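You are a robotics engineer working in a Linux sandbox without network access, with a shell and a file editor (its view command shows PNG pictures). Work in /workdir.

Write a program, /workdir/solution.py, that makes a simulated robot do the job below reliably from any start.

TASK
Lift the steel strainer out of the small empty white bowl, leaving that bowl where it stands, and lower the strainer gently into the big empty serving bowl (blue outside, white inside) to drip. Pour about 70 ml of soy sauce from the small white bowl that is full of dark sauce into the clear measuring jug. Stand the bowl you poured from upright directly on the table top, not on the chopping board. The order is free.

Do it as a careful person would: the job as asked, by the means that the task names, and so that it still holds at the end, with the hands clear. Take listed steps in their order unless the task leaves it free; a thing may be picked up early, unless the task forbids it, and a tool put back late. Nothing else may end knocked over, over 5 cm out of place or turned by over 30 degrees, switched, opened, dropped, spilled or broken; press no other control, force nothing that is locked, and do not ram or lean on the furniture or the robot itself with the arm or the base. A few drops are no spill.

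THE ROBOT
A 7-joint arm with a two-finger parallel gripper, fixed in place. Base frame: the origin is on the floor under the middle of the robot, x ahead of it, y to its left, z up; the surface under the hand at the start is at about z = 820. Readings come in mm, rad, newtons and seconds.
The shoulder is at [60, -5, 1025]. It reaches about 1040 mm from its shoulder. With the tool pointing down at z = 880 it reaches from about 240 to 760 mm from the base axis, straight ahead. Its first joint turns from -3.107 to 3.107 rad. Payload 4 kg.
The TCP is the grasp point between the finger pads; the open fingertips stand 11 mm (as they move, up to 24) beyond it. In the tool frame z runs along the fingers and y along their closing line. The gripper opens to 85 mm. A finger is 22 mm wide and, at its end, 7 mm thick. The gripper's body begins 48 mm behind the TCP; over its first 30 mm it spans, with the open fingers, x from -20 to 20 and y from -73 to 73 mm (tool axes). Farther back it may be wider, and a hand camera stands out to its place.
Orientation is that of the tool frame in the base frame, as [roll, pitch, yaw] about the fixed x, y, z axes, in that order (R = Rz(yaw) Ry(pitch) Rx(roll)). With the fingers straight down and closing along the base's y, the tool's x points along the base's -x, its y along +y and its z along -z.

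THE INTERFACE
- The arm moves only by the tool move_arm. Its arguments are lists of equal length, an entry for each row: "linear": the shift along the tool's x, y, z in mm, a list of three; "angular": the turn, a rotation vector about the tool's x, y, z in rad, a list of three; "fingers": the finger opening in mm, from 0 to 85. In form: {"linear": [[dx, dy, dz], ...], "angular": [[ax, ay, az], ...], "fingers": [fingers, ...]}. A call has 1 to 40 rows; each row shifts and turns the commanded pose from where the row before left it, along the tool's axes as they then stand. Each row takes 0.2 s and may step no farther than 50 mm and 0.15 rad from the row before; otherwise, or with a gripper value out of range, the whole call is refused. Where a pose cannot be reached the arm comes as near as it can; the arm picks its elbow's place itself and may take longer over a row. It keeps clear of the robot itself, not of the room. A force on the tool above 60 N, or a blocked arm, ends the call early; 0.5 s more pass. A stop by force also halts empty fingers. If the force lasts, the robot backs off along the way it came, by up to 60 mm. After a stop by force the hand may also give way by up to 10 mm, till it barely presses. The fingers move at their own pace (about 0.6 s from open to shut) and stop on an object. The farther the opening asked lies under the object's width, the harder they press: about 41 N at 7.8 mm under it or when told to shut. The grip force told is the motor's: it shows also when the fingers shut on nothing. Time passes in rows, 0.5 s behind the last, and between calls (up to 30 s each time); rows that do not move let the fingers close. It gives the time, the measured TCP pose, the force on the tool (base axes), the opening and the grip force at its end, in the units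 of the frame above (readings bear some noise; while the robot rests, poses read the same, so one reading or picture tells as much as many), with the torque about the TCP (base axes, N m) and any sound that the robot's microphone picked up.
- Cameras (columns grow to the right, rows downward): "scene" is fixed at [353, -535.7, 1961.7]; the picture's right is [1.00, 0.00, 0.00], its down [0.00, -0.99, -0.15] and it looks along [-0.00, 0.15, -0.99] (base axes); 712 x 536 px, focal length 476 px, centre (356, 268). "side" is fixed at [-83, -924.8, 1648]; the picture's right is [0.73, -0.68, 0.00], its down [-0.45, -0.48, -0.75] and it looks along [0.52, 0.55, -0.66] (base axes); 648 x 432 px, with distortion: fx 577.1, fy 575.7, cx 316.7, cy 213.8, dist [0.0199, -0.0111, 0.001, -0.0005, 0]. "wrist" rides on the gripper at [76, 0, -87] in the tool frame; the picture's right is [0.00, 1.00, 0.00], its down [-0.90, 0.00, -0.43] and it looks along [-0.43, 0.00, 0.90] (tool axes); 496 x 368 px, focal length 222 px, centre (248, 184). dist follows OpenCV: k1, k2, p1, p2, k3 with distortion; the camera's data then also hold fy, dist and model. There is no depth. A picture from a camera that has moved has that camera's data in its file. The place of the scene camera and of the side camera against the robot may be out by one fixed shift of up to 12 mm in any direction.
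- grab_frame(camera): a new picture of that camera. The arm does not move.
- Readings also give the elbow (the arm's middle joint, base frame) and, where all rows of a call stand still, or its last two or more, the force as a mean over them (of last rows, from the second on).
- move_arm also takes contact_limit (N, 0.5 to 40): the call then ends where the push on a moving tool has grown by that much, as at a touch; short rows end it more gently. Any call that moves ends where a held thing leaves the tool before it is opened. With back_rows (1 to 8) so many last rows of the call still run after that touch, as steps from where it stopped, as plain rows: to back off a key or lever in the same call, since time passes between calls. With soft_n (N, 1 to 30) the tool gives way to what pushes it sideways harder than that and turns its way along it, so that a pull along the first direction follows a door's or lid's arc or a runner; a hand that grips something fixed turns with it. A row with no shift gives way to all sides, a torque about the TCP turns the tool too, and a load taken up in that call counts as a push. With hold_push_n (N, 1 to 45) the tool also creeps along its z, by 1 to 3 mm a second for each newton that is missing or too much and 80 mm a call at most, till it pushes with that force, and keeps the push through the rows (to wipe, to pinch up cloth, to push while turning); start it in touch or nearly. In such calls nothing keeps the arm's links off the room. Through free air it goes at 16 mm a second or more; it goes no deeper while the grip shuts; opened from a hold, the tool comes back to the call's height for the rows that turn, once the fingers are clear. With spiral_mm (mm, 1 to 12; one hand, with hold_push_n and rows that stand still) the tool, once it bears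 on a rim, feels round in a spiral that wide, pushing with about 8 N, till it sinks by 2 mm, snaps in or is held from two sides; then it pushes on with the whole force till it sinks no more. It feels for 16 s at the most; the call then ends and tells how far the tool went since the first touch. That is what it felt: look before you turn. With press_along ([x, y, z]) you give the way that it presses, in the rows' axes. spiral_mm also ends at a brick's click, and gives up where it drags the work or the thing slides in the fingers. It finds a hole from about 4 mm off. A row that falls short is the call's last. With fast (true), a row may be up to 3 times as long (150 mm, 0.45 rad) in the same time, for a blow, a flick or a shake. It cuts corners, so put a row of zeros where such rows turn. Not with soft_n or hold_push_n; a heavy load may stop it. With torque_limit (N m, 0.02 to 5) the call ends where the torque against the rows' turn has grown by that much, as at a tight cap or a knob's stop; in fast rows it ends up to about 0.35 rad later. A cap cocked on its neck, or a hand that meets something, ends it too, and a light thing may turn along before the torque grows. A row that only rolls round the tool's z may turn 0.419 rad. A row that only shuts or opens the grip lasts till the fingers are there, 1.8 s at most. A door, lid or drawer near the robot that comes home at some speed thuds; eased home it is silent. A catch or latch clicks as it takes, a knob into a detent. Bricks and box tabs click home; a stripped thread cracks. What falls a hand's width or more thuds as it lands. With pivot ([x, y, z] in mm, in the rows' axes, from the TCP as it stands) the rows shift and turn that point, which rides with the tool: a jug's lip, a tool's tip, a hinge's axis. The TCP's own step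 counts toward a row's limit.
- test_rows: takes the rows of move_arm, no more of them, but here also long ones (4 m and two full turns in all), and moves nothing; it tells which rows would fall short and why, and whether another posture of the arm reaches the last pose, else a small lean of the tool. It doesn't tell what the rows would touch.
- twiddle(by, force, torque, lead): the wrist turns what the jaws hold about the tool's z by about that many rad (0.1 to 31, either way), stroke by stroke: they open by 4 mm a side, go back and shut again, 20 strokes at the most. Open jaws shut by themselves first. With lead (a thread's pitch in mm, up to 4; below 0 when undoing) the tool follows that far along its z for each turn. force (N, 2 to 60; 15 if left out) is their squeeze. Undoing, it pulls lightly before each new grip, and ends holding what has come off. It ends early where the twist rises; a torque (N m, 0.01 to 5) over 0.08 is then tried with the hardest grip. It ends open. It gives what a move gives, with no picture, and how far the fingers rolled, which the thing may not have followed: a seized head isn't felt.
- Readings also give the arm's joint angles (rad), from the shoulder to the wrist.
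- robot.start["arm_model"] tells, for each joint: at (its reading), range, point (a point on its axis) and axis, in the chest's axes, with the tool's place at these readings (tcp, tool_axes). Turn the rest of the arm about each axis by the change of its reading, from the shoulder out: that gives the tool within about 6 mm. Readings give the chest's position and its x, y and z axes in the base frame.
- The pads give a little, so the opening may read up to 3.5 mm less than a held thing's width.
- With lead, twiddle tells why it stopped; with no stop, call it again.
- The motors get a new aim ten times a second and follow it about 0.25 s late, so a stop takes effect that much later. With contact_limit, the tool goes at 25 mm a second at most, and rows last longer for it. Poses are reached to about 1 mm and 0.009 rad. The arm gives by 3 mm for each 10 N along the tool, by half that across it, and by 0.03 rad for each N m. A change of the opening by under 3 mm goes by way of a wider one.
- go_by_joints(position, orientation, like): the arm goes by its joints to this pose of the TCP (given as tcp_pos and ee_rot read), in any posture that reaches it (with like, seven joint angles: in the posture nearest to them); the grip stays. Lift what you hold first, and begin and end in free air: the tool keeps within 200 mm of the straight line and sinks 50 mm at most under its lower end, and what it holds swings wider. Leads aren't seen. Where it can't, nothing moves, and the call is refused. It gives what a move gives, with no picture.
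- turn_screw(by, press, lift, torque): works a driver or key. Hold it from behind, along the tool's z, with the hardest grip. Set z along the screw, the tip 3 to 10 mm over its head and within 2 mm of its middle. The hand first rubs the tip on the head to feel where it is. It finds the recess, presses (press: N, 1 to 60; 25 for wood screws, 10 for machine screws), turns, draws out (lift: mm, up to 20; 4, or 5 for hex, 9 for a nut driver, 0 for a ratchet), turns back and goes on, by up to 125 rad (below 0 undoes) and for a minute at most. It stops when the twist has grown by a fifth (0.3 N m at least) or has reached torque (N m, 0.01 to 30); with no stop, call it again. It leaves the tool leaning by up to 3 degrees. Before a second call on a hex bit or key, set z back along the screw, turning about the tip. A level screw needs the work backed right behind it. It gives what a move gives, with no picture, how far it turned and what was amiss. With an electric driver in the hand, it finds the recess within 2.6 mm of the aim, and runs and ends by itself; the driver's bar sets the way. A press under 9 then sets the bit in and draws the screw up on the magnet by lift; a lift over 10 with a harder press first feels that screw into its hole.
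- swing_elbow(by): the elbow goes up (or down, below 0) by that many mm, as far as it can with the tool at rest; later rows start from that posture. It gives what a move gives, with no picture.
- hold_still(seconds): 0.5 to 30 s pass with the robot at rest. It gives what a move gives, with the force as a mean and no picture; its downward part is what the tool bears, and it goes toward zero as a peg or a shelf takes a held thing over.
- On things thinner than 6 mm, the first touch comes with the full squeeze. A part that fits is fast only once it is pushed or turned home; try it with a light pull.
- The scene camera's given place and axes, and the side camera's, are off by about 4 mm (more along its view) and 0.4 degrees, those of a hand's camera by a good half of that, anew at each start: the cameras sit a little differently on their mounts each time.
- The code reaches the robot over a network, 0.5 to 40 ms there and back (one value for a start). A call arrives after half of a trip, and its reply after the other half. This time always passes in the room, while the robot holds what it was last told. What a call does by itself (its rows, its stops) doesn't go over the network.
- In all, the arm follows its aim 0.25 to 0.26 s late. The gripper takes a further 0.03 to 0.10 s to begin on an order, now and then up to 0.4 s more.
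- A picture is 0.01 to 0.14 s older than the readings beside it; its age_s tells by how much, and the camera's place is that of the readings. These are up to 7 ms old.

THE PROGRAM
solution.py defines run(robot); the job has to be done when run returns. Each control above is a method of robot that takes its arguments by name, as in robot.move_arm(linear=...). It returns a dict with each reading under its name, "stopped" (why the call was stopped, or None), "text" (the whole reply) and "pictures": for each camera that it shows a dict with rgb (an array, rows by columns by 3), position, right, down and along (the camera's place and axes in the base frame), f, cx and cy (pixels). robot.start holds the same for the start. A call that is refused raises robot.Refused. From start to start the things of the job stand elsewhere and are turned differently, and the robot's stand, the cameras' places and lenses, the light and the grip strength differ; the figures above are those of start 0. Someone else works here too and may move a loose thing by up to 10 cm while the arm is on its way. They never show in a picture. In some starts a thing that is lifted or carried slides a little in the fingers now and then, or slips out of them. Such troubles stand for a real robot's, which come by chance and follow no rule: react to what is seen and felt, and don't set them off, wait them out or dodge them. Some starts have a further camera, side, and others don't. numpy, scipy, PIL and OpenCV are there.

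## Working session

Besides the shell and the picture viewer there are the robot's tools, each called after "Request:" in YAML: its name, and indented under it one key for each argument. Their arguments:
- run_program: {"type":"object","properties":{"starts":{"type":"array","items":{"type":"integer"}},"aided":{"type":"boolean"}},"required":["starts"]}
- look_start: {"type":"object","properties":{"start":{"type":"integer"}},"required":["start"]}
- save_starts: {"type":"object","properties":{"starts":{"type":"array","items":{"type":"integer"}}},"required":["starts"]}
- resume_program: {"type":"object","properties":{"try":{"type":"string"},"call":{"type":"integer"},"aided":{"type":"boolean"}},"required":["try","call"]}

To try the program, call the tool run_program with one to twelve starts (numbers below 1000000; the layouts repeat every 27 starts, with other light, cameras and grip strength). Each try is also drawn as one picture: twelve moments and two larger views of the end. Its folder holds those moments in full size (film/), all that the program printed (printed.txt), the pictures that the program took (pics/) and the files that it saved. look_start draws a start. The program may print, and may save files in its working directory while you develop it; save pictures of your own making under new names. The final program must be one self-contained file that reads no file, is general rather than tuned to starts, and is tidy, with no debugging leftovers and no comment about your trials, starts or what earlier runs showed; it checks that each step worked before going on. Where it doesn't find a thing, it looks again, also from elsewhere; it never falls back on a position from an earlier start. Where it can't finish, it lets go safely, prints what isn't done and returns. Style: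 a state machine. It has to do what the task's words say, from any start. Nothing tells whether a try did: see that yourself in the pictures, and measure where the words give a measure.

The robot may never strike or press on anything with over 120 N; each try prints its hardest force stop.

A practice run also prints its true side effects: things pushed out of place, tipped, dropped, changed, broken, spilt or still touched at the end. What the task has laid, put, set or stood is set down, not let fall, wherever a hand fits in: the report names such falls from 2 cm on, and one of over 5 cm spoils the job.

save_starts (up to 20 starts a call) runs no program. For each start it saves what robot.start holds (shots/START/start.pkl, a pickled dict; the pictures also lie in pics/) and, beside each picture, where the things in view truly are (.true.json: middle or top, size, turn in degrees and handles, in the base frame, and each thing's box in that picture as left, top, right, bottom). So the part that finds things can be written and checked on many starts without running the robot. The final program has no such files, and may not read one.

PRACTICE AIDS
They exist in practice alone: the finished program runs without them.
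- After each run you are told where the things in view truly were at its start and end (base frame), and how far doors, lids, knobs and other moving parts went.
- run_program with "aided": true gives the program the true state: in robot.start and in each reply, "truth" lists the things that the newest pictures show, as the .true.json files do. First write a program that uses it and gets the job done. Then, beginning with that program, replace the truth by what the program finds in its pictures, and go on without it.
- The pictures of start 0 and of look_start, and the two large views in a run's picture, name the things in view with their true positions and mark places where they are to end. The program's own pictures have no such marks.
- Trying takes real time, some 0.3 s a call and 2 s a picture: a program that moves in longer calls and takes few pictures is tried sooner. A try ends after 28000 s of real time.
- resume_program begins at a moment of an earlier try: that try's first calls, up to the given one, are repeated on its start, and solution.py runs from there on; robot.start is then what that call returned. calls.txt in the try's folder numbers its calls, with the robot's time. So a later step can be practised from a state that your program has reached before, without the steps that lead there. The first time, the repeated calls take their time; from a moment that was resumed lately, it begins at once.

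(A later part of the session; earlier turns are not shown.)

```bash
cd /workdir && wc -l src/* dev/hooks.py && cat src/a_head.py src/b_arm.py
```

```text
  108 src/a_head.py
  180 src/b_arm.py
  160 src/c_view.py
  254 src/d_things.py
   75 src/e_map.py
  425 src/f_job.py
   70 dev/hooks.py
 1272 total
"""Move the strainer to the serving bowl, pour 70 ml of soy sauce into the jug, stand the bowl on the table.

Lengths are in mm, angles in rad, forces in N; places are in the robot's base frame.
"""
import enum
import itertools
from typing import NamedTuple

import cv2
import numpy as np
from scipy import ndimage
from scipy.spatial.transform import Rotation

UP = np.array([0.0, 0.0, 1.0])
DEG = np.pi / 180

TABLE = 820.0                  # height of the table top
BOARD = 4.0                    # thickness of the chopping board
SAFE_HEIGHT = 1100.0           # the empty hand travels at or above this height
VIEWING_HEIGHT = 1045.0        # and looks round from no lower than this
CARRY_HEIGHT = 1070.0          # of the rim of a carried thing

POUR_ML = 70.0
SAUCE_N_PER_ML = 1.13 * 9.81e-3
ML_PER_RAD = 4.3 / DEG         # sauce that leaves the bowl for a further tilt, once it flows

FINGERTIP = 24.0               # shut fingertips beyond the TCP
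WRIST_CAMERA = np.array([76.0, 0.0, -87.0])
WRIST_CAMERA_PITCH = 0.444

BOWL_RADIUS, BOWL_HEIGHT = 51.0, 42.0
SAUCE_RADIUS, SAUCE_BELOW_LIP = 43.0, 12.5
JUG_RADIUS, JUG_HEIGHT, JUG_FOOT_RADII = 58.0, 145.0, (41.5, 49.0)
SERVING_RADIUS, SERVING_HEIGHT, SERVING_FLOOR = 123.5, 100.0, 11.0
POT_RADIUS, POT_HEIGHT = 124.5, 111.0
BASKET_RADIUS, BASKET_DEPTH, BASKET_FOOT_RADIUS = 38.5, 46.0, 28.0


class Setback(Exception):
    """A step did not work out."""


# ---------------------------------------------------------------- geometry

def heading(angle):
    """Level unit vector(s) at that angle from the x axis."""
    angle = np.asarray(angle, float)
    return np.stack([np.cos(angle), np.sin(angle), np.zeros_like(angle)], axis=-1)


def bearing(vector):
    return np.arctan2(vector[1], vector[0])


def wrap(angle):
    return (angle + np.pi) % (2 * np.pi) - np.pi


def spin(rotation_vector):
    return Rotation.from_rotvec(rotation_vector).as_matrix()


def spin_vector(matrix):
    return Rotation.from_matrix(matrix).as_rotvec()


def at_height(point, z):
    return np.array([point[0], point[1], z], float)


def gap(a, b):
    """Distance in plan view."""
    return float(np.hypot(a[0] - b[0], a[1] - b[1]))


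class Pose(NamedTuple):
    place: np.ndarray
    axes: np.ndarray

    @staticmethod
    def aimed(place, z_axis, y_axis):
        return Pose(np.array(place, float), np.column_stack([np.cross(y_axis, z_axis), y_axis, z_axis]))

    def __matmul__(self, inner):
        return Pose(self.point(inner.place), self.axes @ inner.axes)

    def inverse(self):
        return Pose(-self.axes.T @ self.place, self.axes.T)

    def point(self, local):
        return self.place + np.asarray(local) @ self.axes.T

    def shifted(self, by):
        return Pose(self.place + by, self.axes)

    def backed(self, distance):
        """Drawn back along its own z axis."""
        return self.shifted(-distance * self.axes[:, 2])

    def toward(self, goal, share):
        turn = spin(share * spin_vector(goal.axes @ self.axes.T))
        return Pose(self.place + share * (goal.place - self.place), turn @ self.axes)

    def turned(self, rotation_vector, pivot):
        turn = spin(rotation_vector)
        return Pose(pivot + turn @ (self.place - pivot), turn @ self.axes)


# ---------------------------------------------------------------- the arm

class ArmModel:
    """Kinematics from the joint axes that the robot reports."""

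    WRIST_TO_TCP = 310.0

    def __init__(self, start):
        model = start["arm_model"]
        chest = Pose(np.array(start["chest position"], float), np.array(start["chest axes"], float).T)
        self.zero = np.array(model["at"])
        self.limits = np.array(model["range"])
        self.points = chest.point(model["point"])
        self.directions = np.array(model["axis"]) @ chest.axes.T
        self.directions /= np.linalg.norm(self.directions, axis=1, keepdims=True)
        tool_axes = Rotation.from_matrix(np.array(model["tool_axes"]).T).as_matrix()
        self.tool = chest @ Pose(np.array(model["tcp"], float), tool_axes)
        self.shoulder = self.points[0]

    def outward(self, point):
        """Bearing of a point as seen from the shoulder."""
        return bearing(point - self.shoulder)

    def forward(self, joints):
        """The tool's pose, and a point on each joint's axis with its direction."""
        link, points, directions = Pose(np.zeros(3), np.eye(3)), [], []
        turns = spin(self.directions * (joints - self.zero)[:, None])
        for point, direction, turn in zip(self.points, self.directions, turns):
            points.append(link.point(point))
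            directions.append(link.axes @ direction)
            link = link @ Pose(point - turn @ point, turn)
        return link @ self.tool, np.array(points), np.array(directions)

    def posture(self, pose):
        """Joint angles with the elbow up and not leaning back, or None if the pose is not within easy reach."""
        swing = self.outward(pose.backed(self.WRIST_TO_TCP).place)
        joints = np.array([swing, 0.4, 0.0, 1.3, 0.0, 1.4, wrap(bearing(pose.axes[:, 0]) - swing)])
        for _ in range(30):
            tool, points, directions = self.forward(joints)
            miss = np.r_[(pose.place - tool.place) / 1000, 0.3 * spin_vector(pose.axes @ tool.axes.T), -0.3 * joints[2]]
            if np.abs(miss).max() < 2e-4:
                joints = wrap(joints)
                slack = np.minimum(joints - self.limits[:, 0], self.limits[:, 1] - joints)
                return joints if slack.min() > 0.12 and joints[1] > -0.15 and joints[3] > 0.3 else None
            jacobian = np.vstack([np.cross(directions, tool.place - points).T / 1000, 0.3 * directions.T,
                                  0.3 * np.eye(7)[2]])
            step = jacobian.T @ np.linalg.solve(jacobian @ jacobian.T + 1e-5 * np.eye(7), miss)
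            joints = joints + step * min(1.0, 0.4 / np.abs(step).max())
        return None

    def reaches(self, *poses):
        """Whether the arm can pass through these poses in turn."""
        last = None
        for pose in poses:
            joints = self.posture(pose)
            if joints is None or (last is not None and np.abs(joints - last).max() > 2.0):
                return False
            last = joints
        return True


class Arm:
    """Moves in base-frame poses and keeps the latest readings."""

    def __init__(self, robot):
        self.robot = robot
        self.model = ArmModel(robot.start)
        self.reading = robot.start
        self.pose = self.measured
        self.opening = 85.0

    @property
    def measured(self):
        axes = Rotation.from_euler("xyz", self.reading["ee_rot"]).as_matrix()
        return Pose(np.array(self.reading["tcp_pos"], float), axes)

    @property
    def width(self):
        return self.reading["width"]

    def follow(self, poses, **options):
        """Run one row for each pose. Returns why the arm stopped short, or None."""
        for first in range(0, len(poses), 40):
            steps = []
            for pose in poses[first:first + 40]:
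                steps.append(self.pose.inverse() @ pose)
                self.pose = pose
            self.reading = self.robot.move_arm(
                linear=[step.place.tolist() for step in steps],
                angular=[spin_vector(step.axes).tolist() for step in steps],
                fingers=[self.opening] * len(steps), **options)
            fell_short = any(key.startswith("out of reach") for key in self.reading)
            if self.reading["stopped"] or fell_short:
                self.pose = self.measured
                return self.reading["stopped"] or "out of reach"
        return None

    def path(self, goal, step, turn=0.1, pivot=np.zeros(3), eased=True):
        """Poses up to the goal, in which the pivot (tool axes) runs straight, by at most step and turn a row."""
        start, end = self.pose.point(pivot), goal.point(pivot)
        rotation = spin_vector(self.pose.axes.T @ goal.axes)
        angle = np.linalg.norm(rotation)
        rows = max((np.linalg.norm(end - start) + angle * np.linalg.norm(pivot)) / step, angle / turn)
        rows = max(1, int(np.ceil(rows * (np.pi / 2 if eased else 1))))
        shares = np.arange(1, rows + 1) / rows
        if eased:
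            shares = (1 - np.cos(np.pi * shares)) / 2
        all_axes = self.pose.axes @ spin(np.outer(shares, rotation))
        return [Pose(start + share * (end - start) - axes @ pivot, axes) for share, axes in zip(shares, all_axes)]

    def glide(self, goal, step=30.0, turn=0.1, pivot=np.zeros(3), **options):
        stop = self.follow(self.path(goal, step, turn, pivot), **options)
        if stop:
            raise Setback(f"a move ended early ({stop})")

    def feel(self, goal, step, force):
        """Go toward the goal slowly. Returns whether a touch ended the move."""
        return bool(self.follow(self.path(goal, step, eased=False), contact_limit=force))

    def grip(self, *openings):
        for opening in openings:
            self.opening = float(opening)
            self.follow([self.pose])

    def above(self, pose):
        """The pose raised to the travelling height, and moved in or out as far as the reach demands."""
        raised = pose.shifted(max(0.0, SAFE_HEIGHT - pose.place[2]) * UP)
        for inward in sorted(range(-100, 240, 20), key=abs):
            candidate = raised.shifted(-inward * heading(self.model.outward(pose.place)))
            if self.model.reaches(candidate):
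                return candidate
        return raised

    def rise(self):
        if self.pose.place[2] < SAFE_HEIGHT - 1:
            self.glide(self.above(self.pose))

    def travel(self, goal):
        """Take the empty hand over everything on the table to the goal."""
        self.rise()
        over = self.above(goal)
        joints = self.model.posture(over)
        if joints is None:
            raise Setback("a place is out of reach")
        try:
            self.reading = self.robot.go_by_joints(
                position=over.place.tolist(), orientation=Rotation.from_matrix(over.axes).as_euler("xyz").tolist(),
                like=joints.tolist())
        except self.robot.Refused:
            self.glide(over)
        if self.reading["stopped"]:
            self.pose = self.measured
            raise Setback(f"a move ended early ({self.reading['stopped']})")
        self.pose = over
        if over.place[2] > goal.place[2]:
            self.glide(goal)

    def viewpoint(self, target, distance, dip=90 * DEG, aside=0.0):
        """A pose from which the hand camera sees the target past the fingers, as near that dip as the reach allows."""
        course = self.model.outward(target) + aside
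        for change in sorted(np.arange(-48, 37, 6) * DEG, key=abs):
            sight = np.cos(dip + change) * heading(course) - np.sin(dip + change) * UP
            pitch = dip + change + 12 * DEG - WRIST_CAMERA_PITCH
            pose = Pose.aimed(target - distance * sight, np.cos(pitch) * heading(course) - np.sin(pitch) * UP,
                              heading(course - np.pi / 2))
            pose = pose.shifted(-pose.axes @ WRIST_CAMERA)
            pose = pose.shifted(max(0.0, VIEWING_HEIGHT - pose.place[2]) * UP)
            if self.model.reaches(pose, self.above(pose)):
                return pose
        return None

    def weigh(self, seconds):
        self.reading = self.robot.hold_still(seconds=seconds)
        return -self.reading["mean force"][2]

    def look(self, camera="wrist"):
        picture = self.robot.grab_frame(camera=camera)["pictures"][camera]
        return View(picture, self.measured if camera == "wrist" else None, self.width)
```

```bash
cd /workdir && cat src/c_view.py src/d_things.py
```

```text
# ---------------------------------------------------------------- pictures

def box_corners(xs, ys, zs):
    return np.array(list(itertools.product(xs, ys, zs)), float)


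def circle(radius, z=0.0, points=72):
    return radius * heading(np.linspace(0, 2 * np.pi, points)) + z * UP


class Edge(enum.Enum):
    """How a closed curve shows in a picture."""

    LIGHT_INSIDE = enum.auto()
    DARK_INSIDE = enum.auto()
    ANY = enum.auto()
    BRIGHT_LINE = enum.auto()

    def pattern(self, outward):
        """What field() holds on a curve with this outward normal (a complex unit number)."""
        return {Edge.LIGHT_INSIDE: -outward, Edge.DARK_INSIDE: outward}.get(self, outward ** 2)

    def field(self, grey, usable):
        """Per pixel, the direction of such an edge as a complex number that fades out in the grain, and its contrast."""
        gradient = cv2.Sobel(grey, cv2.CV_32F, 1, 0) + 1j * cv2.Sobel(grey, cv2.CV_32F, 0, 1)
        contrast = np.abs(gradient)
        grain = max(3.0 * np.median(contrast[usable]), 8.0) if usable.any() else 8.0
        if self is Edge.ANY:
            power = ndimage.gaussian_filter(contrast ** 2, 0.9)
            return usable * ndimage.gaussian_filter(gradient ** 2, 0.9) / (power + grain ** 2), np.sqrt(power)
        if self is Edge.BRIGHT_LINE:
            thin = cv2.morphologyEx(grey, cv2.MORPH_TOPHAT, cv2.getStructuringElement(cv2.MORPH_ELLIPSE, (7, 7)))
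            xx, yy, xy = (cv2.Sobel(thin, cv2.CV_32F, *order, ksize=5) / 4 for order in ((2, 0), (0, 2), (1, 1)))
            gradient = (yy - xx - 2j * xy) * (xx + yy < 0)
            contrast, grain = np.abs(gradient), 2 * grain
        return usable * gradient / np.hypot(contrast, grain), contrast


class View:
    """A picture with its camera."""

    def __init__(self, picture, tool=None, opening=0.0):
        axes = np.column_stack([picture[name] for name in ("right", "down", "along")])
        self.camera = Pose(np.array(picture["position"], float), axes)
        self.focal = np.array([picture["f"], picture.get("fy", picture["f"])])
        self.centre = np.array([picture["cx"], picture["cy"]]) - 0.5
        self.distortion = picture.get("dist")
        self.tool = tool
        self.fields = {}
        self.rgb = np.asarray(picture["rgb"], np.float32)
        self.grey = cv2.GaussianBlur(self.rgb.mean(axis=2), (0, 0), 0.7)
        self.white = np.percentile(self.grey, 99)
        self.usable = np.zeros(self.grey.shape, np.uint8)
        self.usable[2:-2, 2:-2] = 1
        if tool is not None:
            self.mask_fingers(opening / 2)

    def mask_fingers(self, half):
        for side in (-1, 1):
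            pad = box_corners((-13, 13), (side * (half - 2), side * (half + 15)), (-20, FINGERTIP + 1))
            links = np.vstack([box_corners((-15, 15), (side * (half - 2), side * (half + 16)), (-15,)),
                               box_corners((-15, 15), (side * (half - 2), side * (half + 30)), (-26,)),
                               box_corners((-21, 21), (0, side * 72), (-70,))])
            for part in (pad, links):
                hull = cv2.convexHull(self.project(self.tool.point(part)).round().astype(np.int32))
                cv2.fillConvexPoly(self.usable, hull, 0)

    def project(self, points):
        local = (points - self.camera.place) @ self.camera.axes
        flat = np.clip(local[..., :2] / np.maximum(local[..., 2:], 1e-3), -2.0, 2.0)
        if self.distortion is not None:
            k1, k2, p1, p2, k3 = self.distortion
            x, y = flat[..., 0], flat[..., 1]
            r2 = np.minimum(x * x + y * y, 1.0)
            stretch = 1 + r2 * (k1 + r2 * (k2 + r2 * k3))
            flat = np.stack([x * stretch + 2 * p1 * x * y + p2 * (r2 + 2 * x * x),
                             y * stretch + 2 * p2 * x * y + p1 * (r2 + 2 * y * y)], axis=-1)
        return (self.centre + self.focal * flat).astype(np.float32)

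    @staticmethod
    def sample(image, pixels):
        """The image's values at a table of pixels; zero outside."""
        return cv2.remap(np.asarray(image, np.float32), pixels, None, cv2.INTER_LINEAR)

    def trace(self, curves, edge):
        """How well edges follow each of many counter-clockwise curves (curve, point, xyz).

        Returns the agreement (up to 1), the same weighted by contrast, and the share of each curve in view.
        """
        if edge not in self.fields:
            field, contrast = edge.field(self.grey, self.usable > 0)
            self.fields[edge] = np.dstack([field.real, field.imag, np.sqrt(contrast), self.usable]).astype(np.float32)
        pixels = self.project(curves)
        along = np.gradient(pixels[..., 0] + 1j * pixels[..., 1], axis=1)
        wanted = edge.pattern(1j * along / (np.abs(along) + 1e-6))
        real, imaginary, contrast, usable = self.sample(self.fields[edge], pixels).transpose(2, 0, 1)
        agreement = real * wanted.real + imaginary * wanted.imag
        return agreement.mean(axis=1), (agreement * contrast).mean(axis=1), usable.mean(axis=1)

    def fit(self, outlines, start, spans, samples=11):
        """Search round start for the values that lay outlines(values) best on the picture.

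        outlines gives a list of (curves, edge) for a table of values.
        Returns the values, the agreement of what is in view, and the share in view.
        """
        best, spans = np.array(start, float), np.array(spans, float)
        for _ in range(4):
            values = best + spans * np.array(list(itertools.product(np.linspace(-1, 1, samples), repeat=len(best))))
            agreement, strength, seen = np.mean([self.trace(*outline) for outline in outlines(values)], axis=0)
            winner = strength.argmax()
            best, spans, samples = values[winner], spans * 2.0 / (samples - 1), 5
        return best, agreement[winner] / max(seen[winner], 0.25), seen[winner]


class Grid:
    """Square cells over a patch of the table."""

    def __init__(self, centre, reach, cell):
        steps = np.arange(-reach, reach + cell, cell)
        self.cell = cell
        self.points = np.stack([*np.meshgrid(centre[0] + steps, centre[1] + steps), np.zeros((len(steps),) * 2)], -1)

    def distances(self, place):
        return np.linalg.norm(self.points[..., :2] - place[:2], axis=-1)

    def within(self, place, radius):
        return self.distances(place) < radius

    def offsets(self, radius):
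        steps = np.arange(-int(radius / self.cell) - 3, int(radius / self.cell) + 4) * self.cell
        return steps[None, :] + 1j * steps[:, None]

    def mean_over(self, field, weights):
        """Round every cell, the real part of the field's mean under complex weights."""
        total = sum(cv2.filter2D(part(field).astype(np.float32), -1, part(weights), borderType=cv2.BORDER_CONSTANT)
                    for part in (np.real, np.imag) if part(weights).any())
        return total / np.abs(weights).sum()

    def ring(self, view, radius, z, edge):
        """For every cell, how well the view shows a level circle round it at height z."""
        pixels = view.project(self.points + z * UP)
        usable = ndimage.binary_erosion(view.sample(view.usable, pixels) > 0.99, iterations=2)
        field, _ = edge.field(view.sample(view.grey, pixels), usable)
        offsets = self.offsets(radius)
        band = np.exp(-0.5 * ((np.abs(offsets) - radius) / (0.6 * self.cell)) ** 2)
        return np.maximum(self.mean_over(field, band * edge.pattern(np.exp(1j * np.angle(offsets)))), 0.0)

    def share(self, view, mask, radius, z):
        """For every cell, the share of the visible disc round it at height z that the mask covers."""
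        pixels = view.project(self.points + z * UP)
        disc = (np.abs(self.offsets(radius)) < radius) * 1.0
        covered, seen = (self.mean_over(view.sample(image, pixels), disc) for image in (mask * view.usable, view.usable))
        return covered / np.maximum(seen, 0.2)

    def peaks(self, score, count, apart=30.0):
        """The cells (row, column) of the highest local maxima, best first."""
        crests = (score == ndimage.maximum_filter(score, 2 * int(apart / self.cell) + 1)) & (score > 0)
        return [tuple(cell) for cell in np.argwhere(crests)[np.argsort(-score[crests])[:count]]]


# ---------------------------------------------------------------- the things
# For each kind, signs() maps where a view suggests it, and measure() fits its outline to a close view
# near a guess. That gives the pose of the middle of its rim, or None if it is not there.

def upright(place, yaw=0.0):
    return Pose(np.array(place, float), spin(yaw * UP))


def level(values):
    """Rows of (x, y, ...) as offsets that can be added to a curve."""
    return np.column_stack([values[:, :2], np.zeros(len(values))])[:, None]


def fit_rings(view, rings, guess):
    """Fit level circles (radius, height, edge) with a common axis."""
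    def outlines(values):
        return [(circle(radius, z) + level(values), edge) for radius, z, edge in rings]

    return view.fit(outlines, guess[:2], (6, 6))


def share_of(view, mask, centre, radii):
    """The share of the visible part of these level circles that the mask covers."""
    pixels = view.project(centre + np.array([circle(radius, points=36) for radius in radii]))
    return view.sample(mask * view.usable, pixels).sum() / max(view.sample(view.usable, pixels).sum(), 1.0)


def sauce_mask(view):
    return view.rgb[..., 2] < 0.25 * view.white


class ServingBowl:
    name, top, view_distance = "serving bowl", TABLE + SERVING_HEIGHT, 330.0
    rim = (SERVING_RADIUS, top, Edge.ANY)

    @classmethod
    def signs(cls, view, grid):
        pale = grid.share(view, view.grey > 0.5 * view.white, 0.85 * SERVING_RADIUS, cls.top)
        return grid.ring(view, *cls.rim) * np.clip(3 * pale - 1.5, 0, 1)

    @classmethod
    def measure(cls, view, guess):
        xy, agreement, seen = fit_rings(view, [cls.rim], guess)
        place = at_height(xy, cls.top)
        saucy = share_of(view, sauce_mask(view), place, (20, 40, 60, 80))
        pale = share_of(view, view.grey > 0.5 * view.white, place, (80, 95, 110))
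        cls.note = (agreement, seen, saucy, pale)
        return upright(place) if agreement > 0.65 and seen > 0.3 and saucy < 0.15 and pale > 0.6 else None


class Pot:
    name, top = "pot", TABLE + POT_HEIGHT
    rim = (POT_RADIUS, top, Edge.ANY)

    @classmethod
    def signs(cls, view, grid):
        return grid.ring(view, *cls.rim) * (grid.share(view, sauce_mask(view), POT_RADIUS, cls.top) > 0.05)

    @classmethod
    def measure(cls, view, guess):
        xy, agreement, seen = fit_rings(view, [cls.rim], guess)
        cls.note = (agreement, seen)
        return upright(at_height(xy, cls.top)) if agreement > 0.6 and seen > 0.3 else None


class Jug:
    name, top, view_distance = "measuring jug", TABLE + JUG_HEIGHT, 260.0
    rim = (JUG_RADIUS, top, Edge.ANY)
    empty_foot = [(JUG_FOOT_RADII[0], TABLE + 4, Edge.DARK_INSIDE), (JUG_FOOT_RADII[1], TABLE + 4, Edge.LIGHT_INSIDE)]
    wet_foot = [(JUG_FOOT_RADII[1], TABLE + 8, Edge.DARK_INSIDE)]

    @classmethod
    def signs(cls, view, grid):
        empty, wet = (np.mean([grid.ring(view, *ring) for ring in rings], axis=0) for rings in (cls.empty_foot, cls.wet_foot))
        wet *= grid.share(view, sauce_mask(view), 35.0, TABLE + 8)
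        return np.sqrt(grid.ring(view, *cls.rim) * ndimage.maximum_filter(np.maximum(empty, wet), 3))

    @classmethod
    def holds_sauce(cls, view, place):
        return share_of(view, sauce_mask(view), at_height(place, TABLE + 8), (10, 20, 30)) > 0.5

    @classmethod
    def measure(cls, view, guess):
        foot = cls.wet_foot if cls.holds_sauce(view, guess) else cls.empty_foot
        xy, agreement, seen = fit_rings(view, [cls.rim] * len(foot) + foot, guess)
        cls.note = (agreement, seen)
        return upright(at_height(xy, cls.top)) if agreement > 0.6 and seen > 0.3 else None


class SauceBowl:
    """In the hand, its x axis points at the pinch."""

    name, top, view_distance = "sauce bowl", TABLE + BOWL_HEIGHT + BOARD / 2, 330.0
    depth, footprint = BOWL_HEIGHT, BOWL_RADIUS
    lip = (BOWL_RADIUS, top, Edge.LIGHT_INSIDE)
    outline = [(circle(BOWL_RADIUS, points=96), Edge.LIGHT_INSIDE)]
    pinch = np.array([45.5, 0.0, -7.0])
    play = np.diag([10 * DEG, 10 * DEG, 0, 0, 0, 6.0])[[0, 1, 5]]
    opening, closing, release, widths = 30.0, (17, 13, 9, 0), (11, 26), (2.5, 10.0)

    @classmethod
    def signs(cls, view, grid):
        sauce = grid.ring(view, SAUCE_RADIUS, cls.top - SAUCE_BELOW_LIP, Edge.DARK_INSIDE)
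        dark = grid.share(view, sauce_mask(view), 30.0, cls.top - SAUCE_BELOW_LIP)
        return (2 * grid.ring(view, *cls.lip) + sauce) / 3 * np.clip(3 * dark - 0.3, 0, 1)

    @classmethod
    def measure(cls, view, guess):
        xy, agreement, seen = fit_rings(view, [cls.lip], guess)
        place = at_height(xy, cls.top)
        dark = share_of(view, sauce_mask(view), place - SAUCE_BELOW_LIP * UP, (10, 20, 30))
        white = share_of(view, (view.grey > 0.5 * view.white) & (view.rgb.min(axis=2) > 0.75 * view.rgb.max(axis=2)),
                         place, (48, 49))
        cls.note = (agreement, seen, dark, white)
        return upright(place) if agreement > 0.7 and seen > 0.5 and dark > 0.3 and white > 0.6 else None

    @classmethod
    def on_board(cls, view, place, table_colour):
        """Whether the surface round the bowl is warmer in colour or lighter than the table."""
        smooth = cv2.GaussianBlur(view.rgb, (0, 0), 1.5) + 1
        warmer = np.log(smooth[..., 0] / smooth[..., 2] * table_colour[2] / table_colour[0]) > 0.07
        share = share_of(view, warmer | (view.grey > 248), at_height(place, TABLE), (62, 66))
        cls.note = (share,)
        return share > 0.4

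    @staticmethod
    def grip(side, lean):
        """The tool's pose in the bowl's frame: a pinch on the wall, leaning sideways by lean."""
        wall = 16 * DEG
        across = side * np.array([np.cos(wall), 0.0, -np.sin(wall)])
        tips = Pose.aimed((44.5, 0.0, -14.0 + 4 * abs(np.sin(lean))), (-np.sin(wall), 0.0, -np.cos(wall)), across)
        return tips.turned(lean * across, tips.place).backed(FINGERTIP)


def wire(corners, points=24):
    """A curve through level corners, with evenly spaced points."""
    run = np.r_[0, np.cumsum(np.linalg.norm(np.diff(corners, axis=0), axis=1))]
    stations = np.linspace(0, run[-1], points)
    return np.column_stack([np.interp(stations, run, corners[:, 0]), np.interp(stations, run, corners[:, 1]),
                            np.zeros(points)])


class Strainer:
    """Its x axis runs along the handle."""

    name, top, view_distance = "strainer", TABLE + 53.0, 270.0
    depth, footprint, length = BASKET_DEPTH, 90.0, 148.0
    half_handle = np.array([(48, 1.5), (69, 1.5), (80, 7), (90, 11), (100, 13), (112, 13.5), (128, 13), (138, 11),
                            (145, 6.5), (length, 0)])
    wires = [wire(half_handle), wire(half_handle * (1, -1)), circle(BASKET_RADIUS, points=48)]
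    outline = [(curve, Edge.ANY) for curve in wires + [circle(BASKET_FOOT_RADIUS, 2 - BASKET_DEPTH, 48)]]
    pinch = np.array([112.0, 0.0, -1.0])
    play = np.diag([14 * DEG, 14 * DEG, 0, 5.0, 0, 5.0])[[0, 1, 3, 5]]
    opening, closing, release, widths = 48.0, (37, 32, 0), (34, 40), (24.0, 33.0)

    @classmethod
    def laid(cls, values):
        """The wires for rows of x, y, yaw and height."""
        turns = spin(np.outer(values[:, 2], UP)).transpose(0, 2, 1)
        offsets = level(values) + values[:, 3, None, None] * UP
        return [(curve @ turns + offsets, Edge.BRIGHT_LINE) for curve in cls.wires]

    @classmethod
    def handle(cls, view, place):
        """The direction in which both sides of a handle show best, and how well."""
        values = np.array([(place[0], place[1], yaw, cls.top) for yaw in np.arange(360) * DEG])
        both = np.min([view.trace(*outline)[0] for outline in cls.laid(values)[:2]], axis=0)
        return values[both.argmax(), 2], max(both.max(), 0.0)

    @classmethod
    def signs(cls, view, grid):
        rim = grid.ring(view, BASKET_RADIUS, cls.top, Edge.BRIGHT_LINE)
        score = np.zeros_like(rim)
        for cell in grid.peaks(rim, 40, apart=5.0):
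            score[cell] = np.sqrt(rim[cell] * cls.handle(view, grid.points[cell])[1])
        return score

    @classmethod
    def measure(cls, view, guess):
        start = (guess[0], guess[1], cls.handle(view, guess)[0], cls.top)
        best, agreement, seen = view.fit(cls.laid, start, (5, 5, 3 * DEG, 6), 7)
        weakest = min(view.trace(*outline)[0][0] for outline in cls.laid(best[None]))
        cls.note = (agreement, seen, weakest, best[3])
        found = agreement > 0.38 and weakest > 0.2 and seen > 0.5
        return upright(at_height(best, cls.top), best[2]) if found else None

    @staticmethod
    def lies_in(view, serving_bowl):
        """Whether the smooth inside of the serving bowl holds a patch as big as the basket."""
        grid = Grid(serving_bowl, 120.0, 2.0)
        rough = grid.share(view, 1 - plain_mask(view), BASKET_FOOT_RADIUS, TABLE + 35)
        Strainer.note = (rough[grid.within(serving_bowl, 70.0)].max(),)
        return rough[grid.within(serving_bowl, 70.0)].max() > 0.8

    @classmethod
    def grip(cls, side, lean):
        """The tool's pose in the strainer's frame: a pinch across the wire loop, leaning away from the basket."""
        return Pose.aimed(cls.pinch, (-np.sin(lean), 0.0, -np.cos(lean)), (0.0, side, 0.0)).backed(8.0)


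def likely_places(kind, views, grid, count):
    """The places in the grid that the views together suggest most."""
    total = sum(ndimage.maximum_filter(kind.signs(view, grid), int((12 if view.tool else 30) / grid.cell)) ** 2
                for view in views)
    kind.total = total = ndimage.gaussian_filter(total, 2)
    return [at_height(grid.points[cell], kind.top) for cell in grid.peaks(total, count)]


def spot(kind, view, near, reach=130.0):
    """Find a thing in one close view, within reach of where it is expected."""
    grid = Grid(near, reach + 130.0, 1.5)
    signs = kind.signs(view, grid) * grid.within(near, reach)
    for cell in grid.peaks(signs, 3, apart=10.0):
        pose = kind.measure(view, grid.points[cell])
        if pose:
            return pose
    return None


class Hold:
    """A thing in the fingers, whose slides the hand camera follows."""

    def __init__(self, kind, grip, view):
        """Call it while the thing still stands, so that the camera's own offset can be told from a slide."""
        self.kind, self.inside = kind, grip.inverse()
        self.offset = np.zeros(3)
        moves, agreement = self.search(view, np.diag([0, 0, 0, 7.0, 7.0, 7.0])[3:], 9)
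        self.offset = moves[3:]
        self.first_agreement = agreement

    def search(self, view, play, samples):
        """The turn about the pinch and the shift (tool axes) that fit the view best, among mixes of play's rows."""
        pinch = self.inside.point(self.kind.pinch)

        def outlines(values):
            moves = values @ play
            turns = spin(moves[:, :3]).transpose(0, 2, 1)
            shifts = (pinch + self.offset + moves[:, 3:])[:, None]
            return [(view.tool.point((self.inside.point(curve) - pinch) @ turns + shifts), edge)
                    for curve, edge in self.kind.outline]

        values, agreement, _ = view.fit(outlines, np.zeros(len(play)), np.ones(len(play)), samples)
        return values @ play, agreement

    def update(self, view):
        moves, agreement = self.search(view, self.kind.play, 13 if len(self.kind.play) < 4 else 9)
        self.note = (moves, agreement)
        if agreement > 0.7 * self.first_agreement:
            self.inside = self.inside.turned(moves[:3], self.inside.point(self.kind.pinch)).shifted(moves[3:])

    def tool_for(self, pose):
        return pose @ self.inside.inverse()
```

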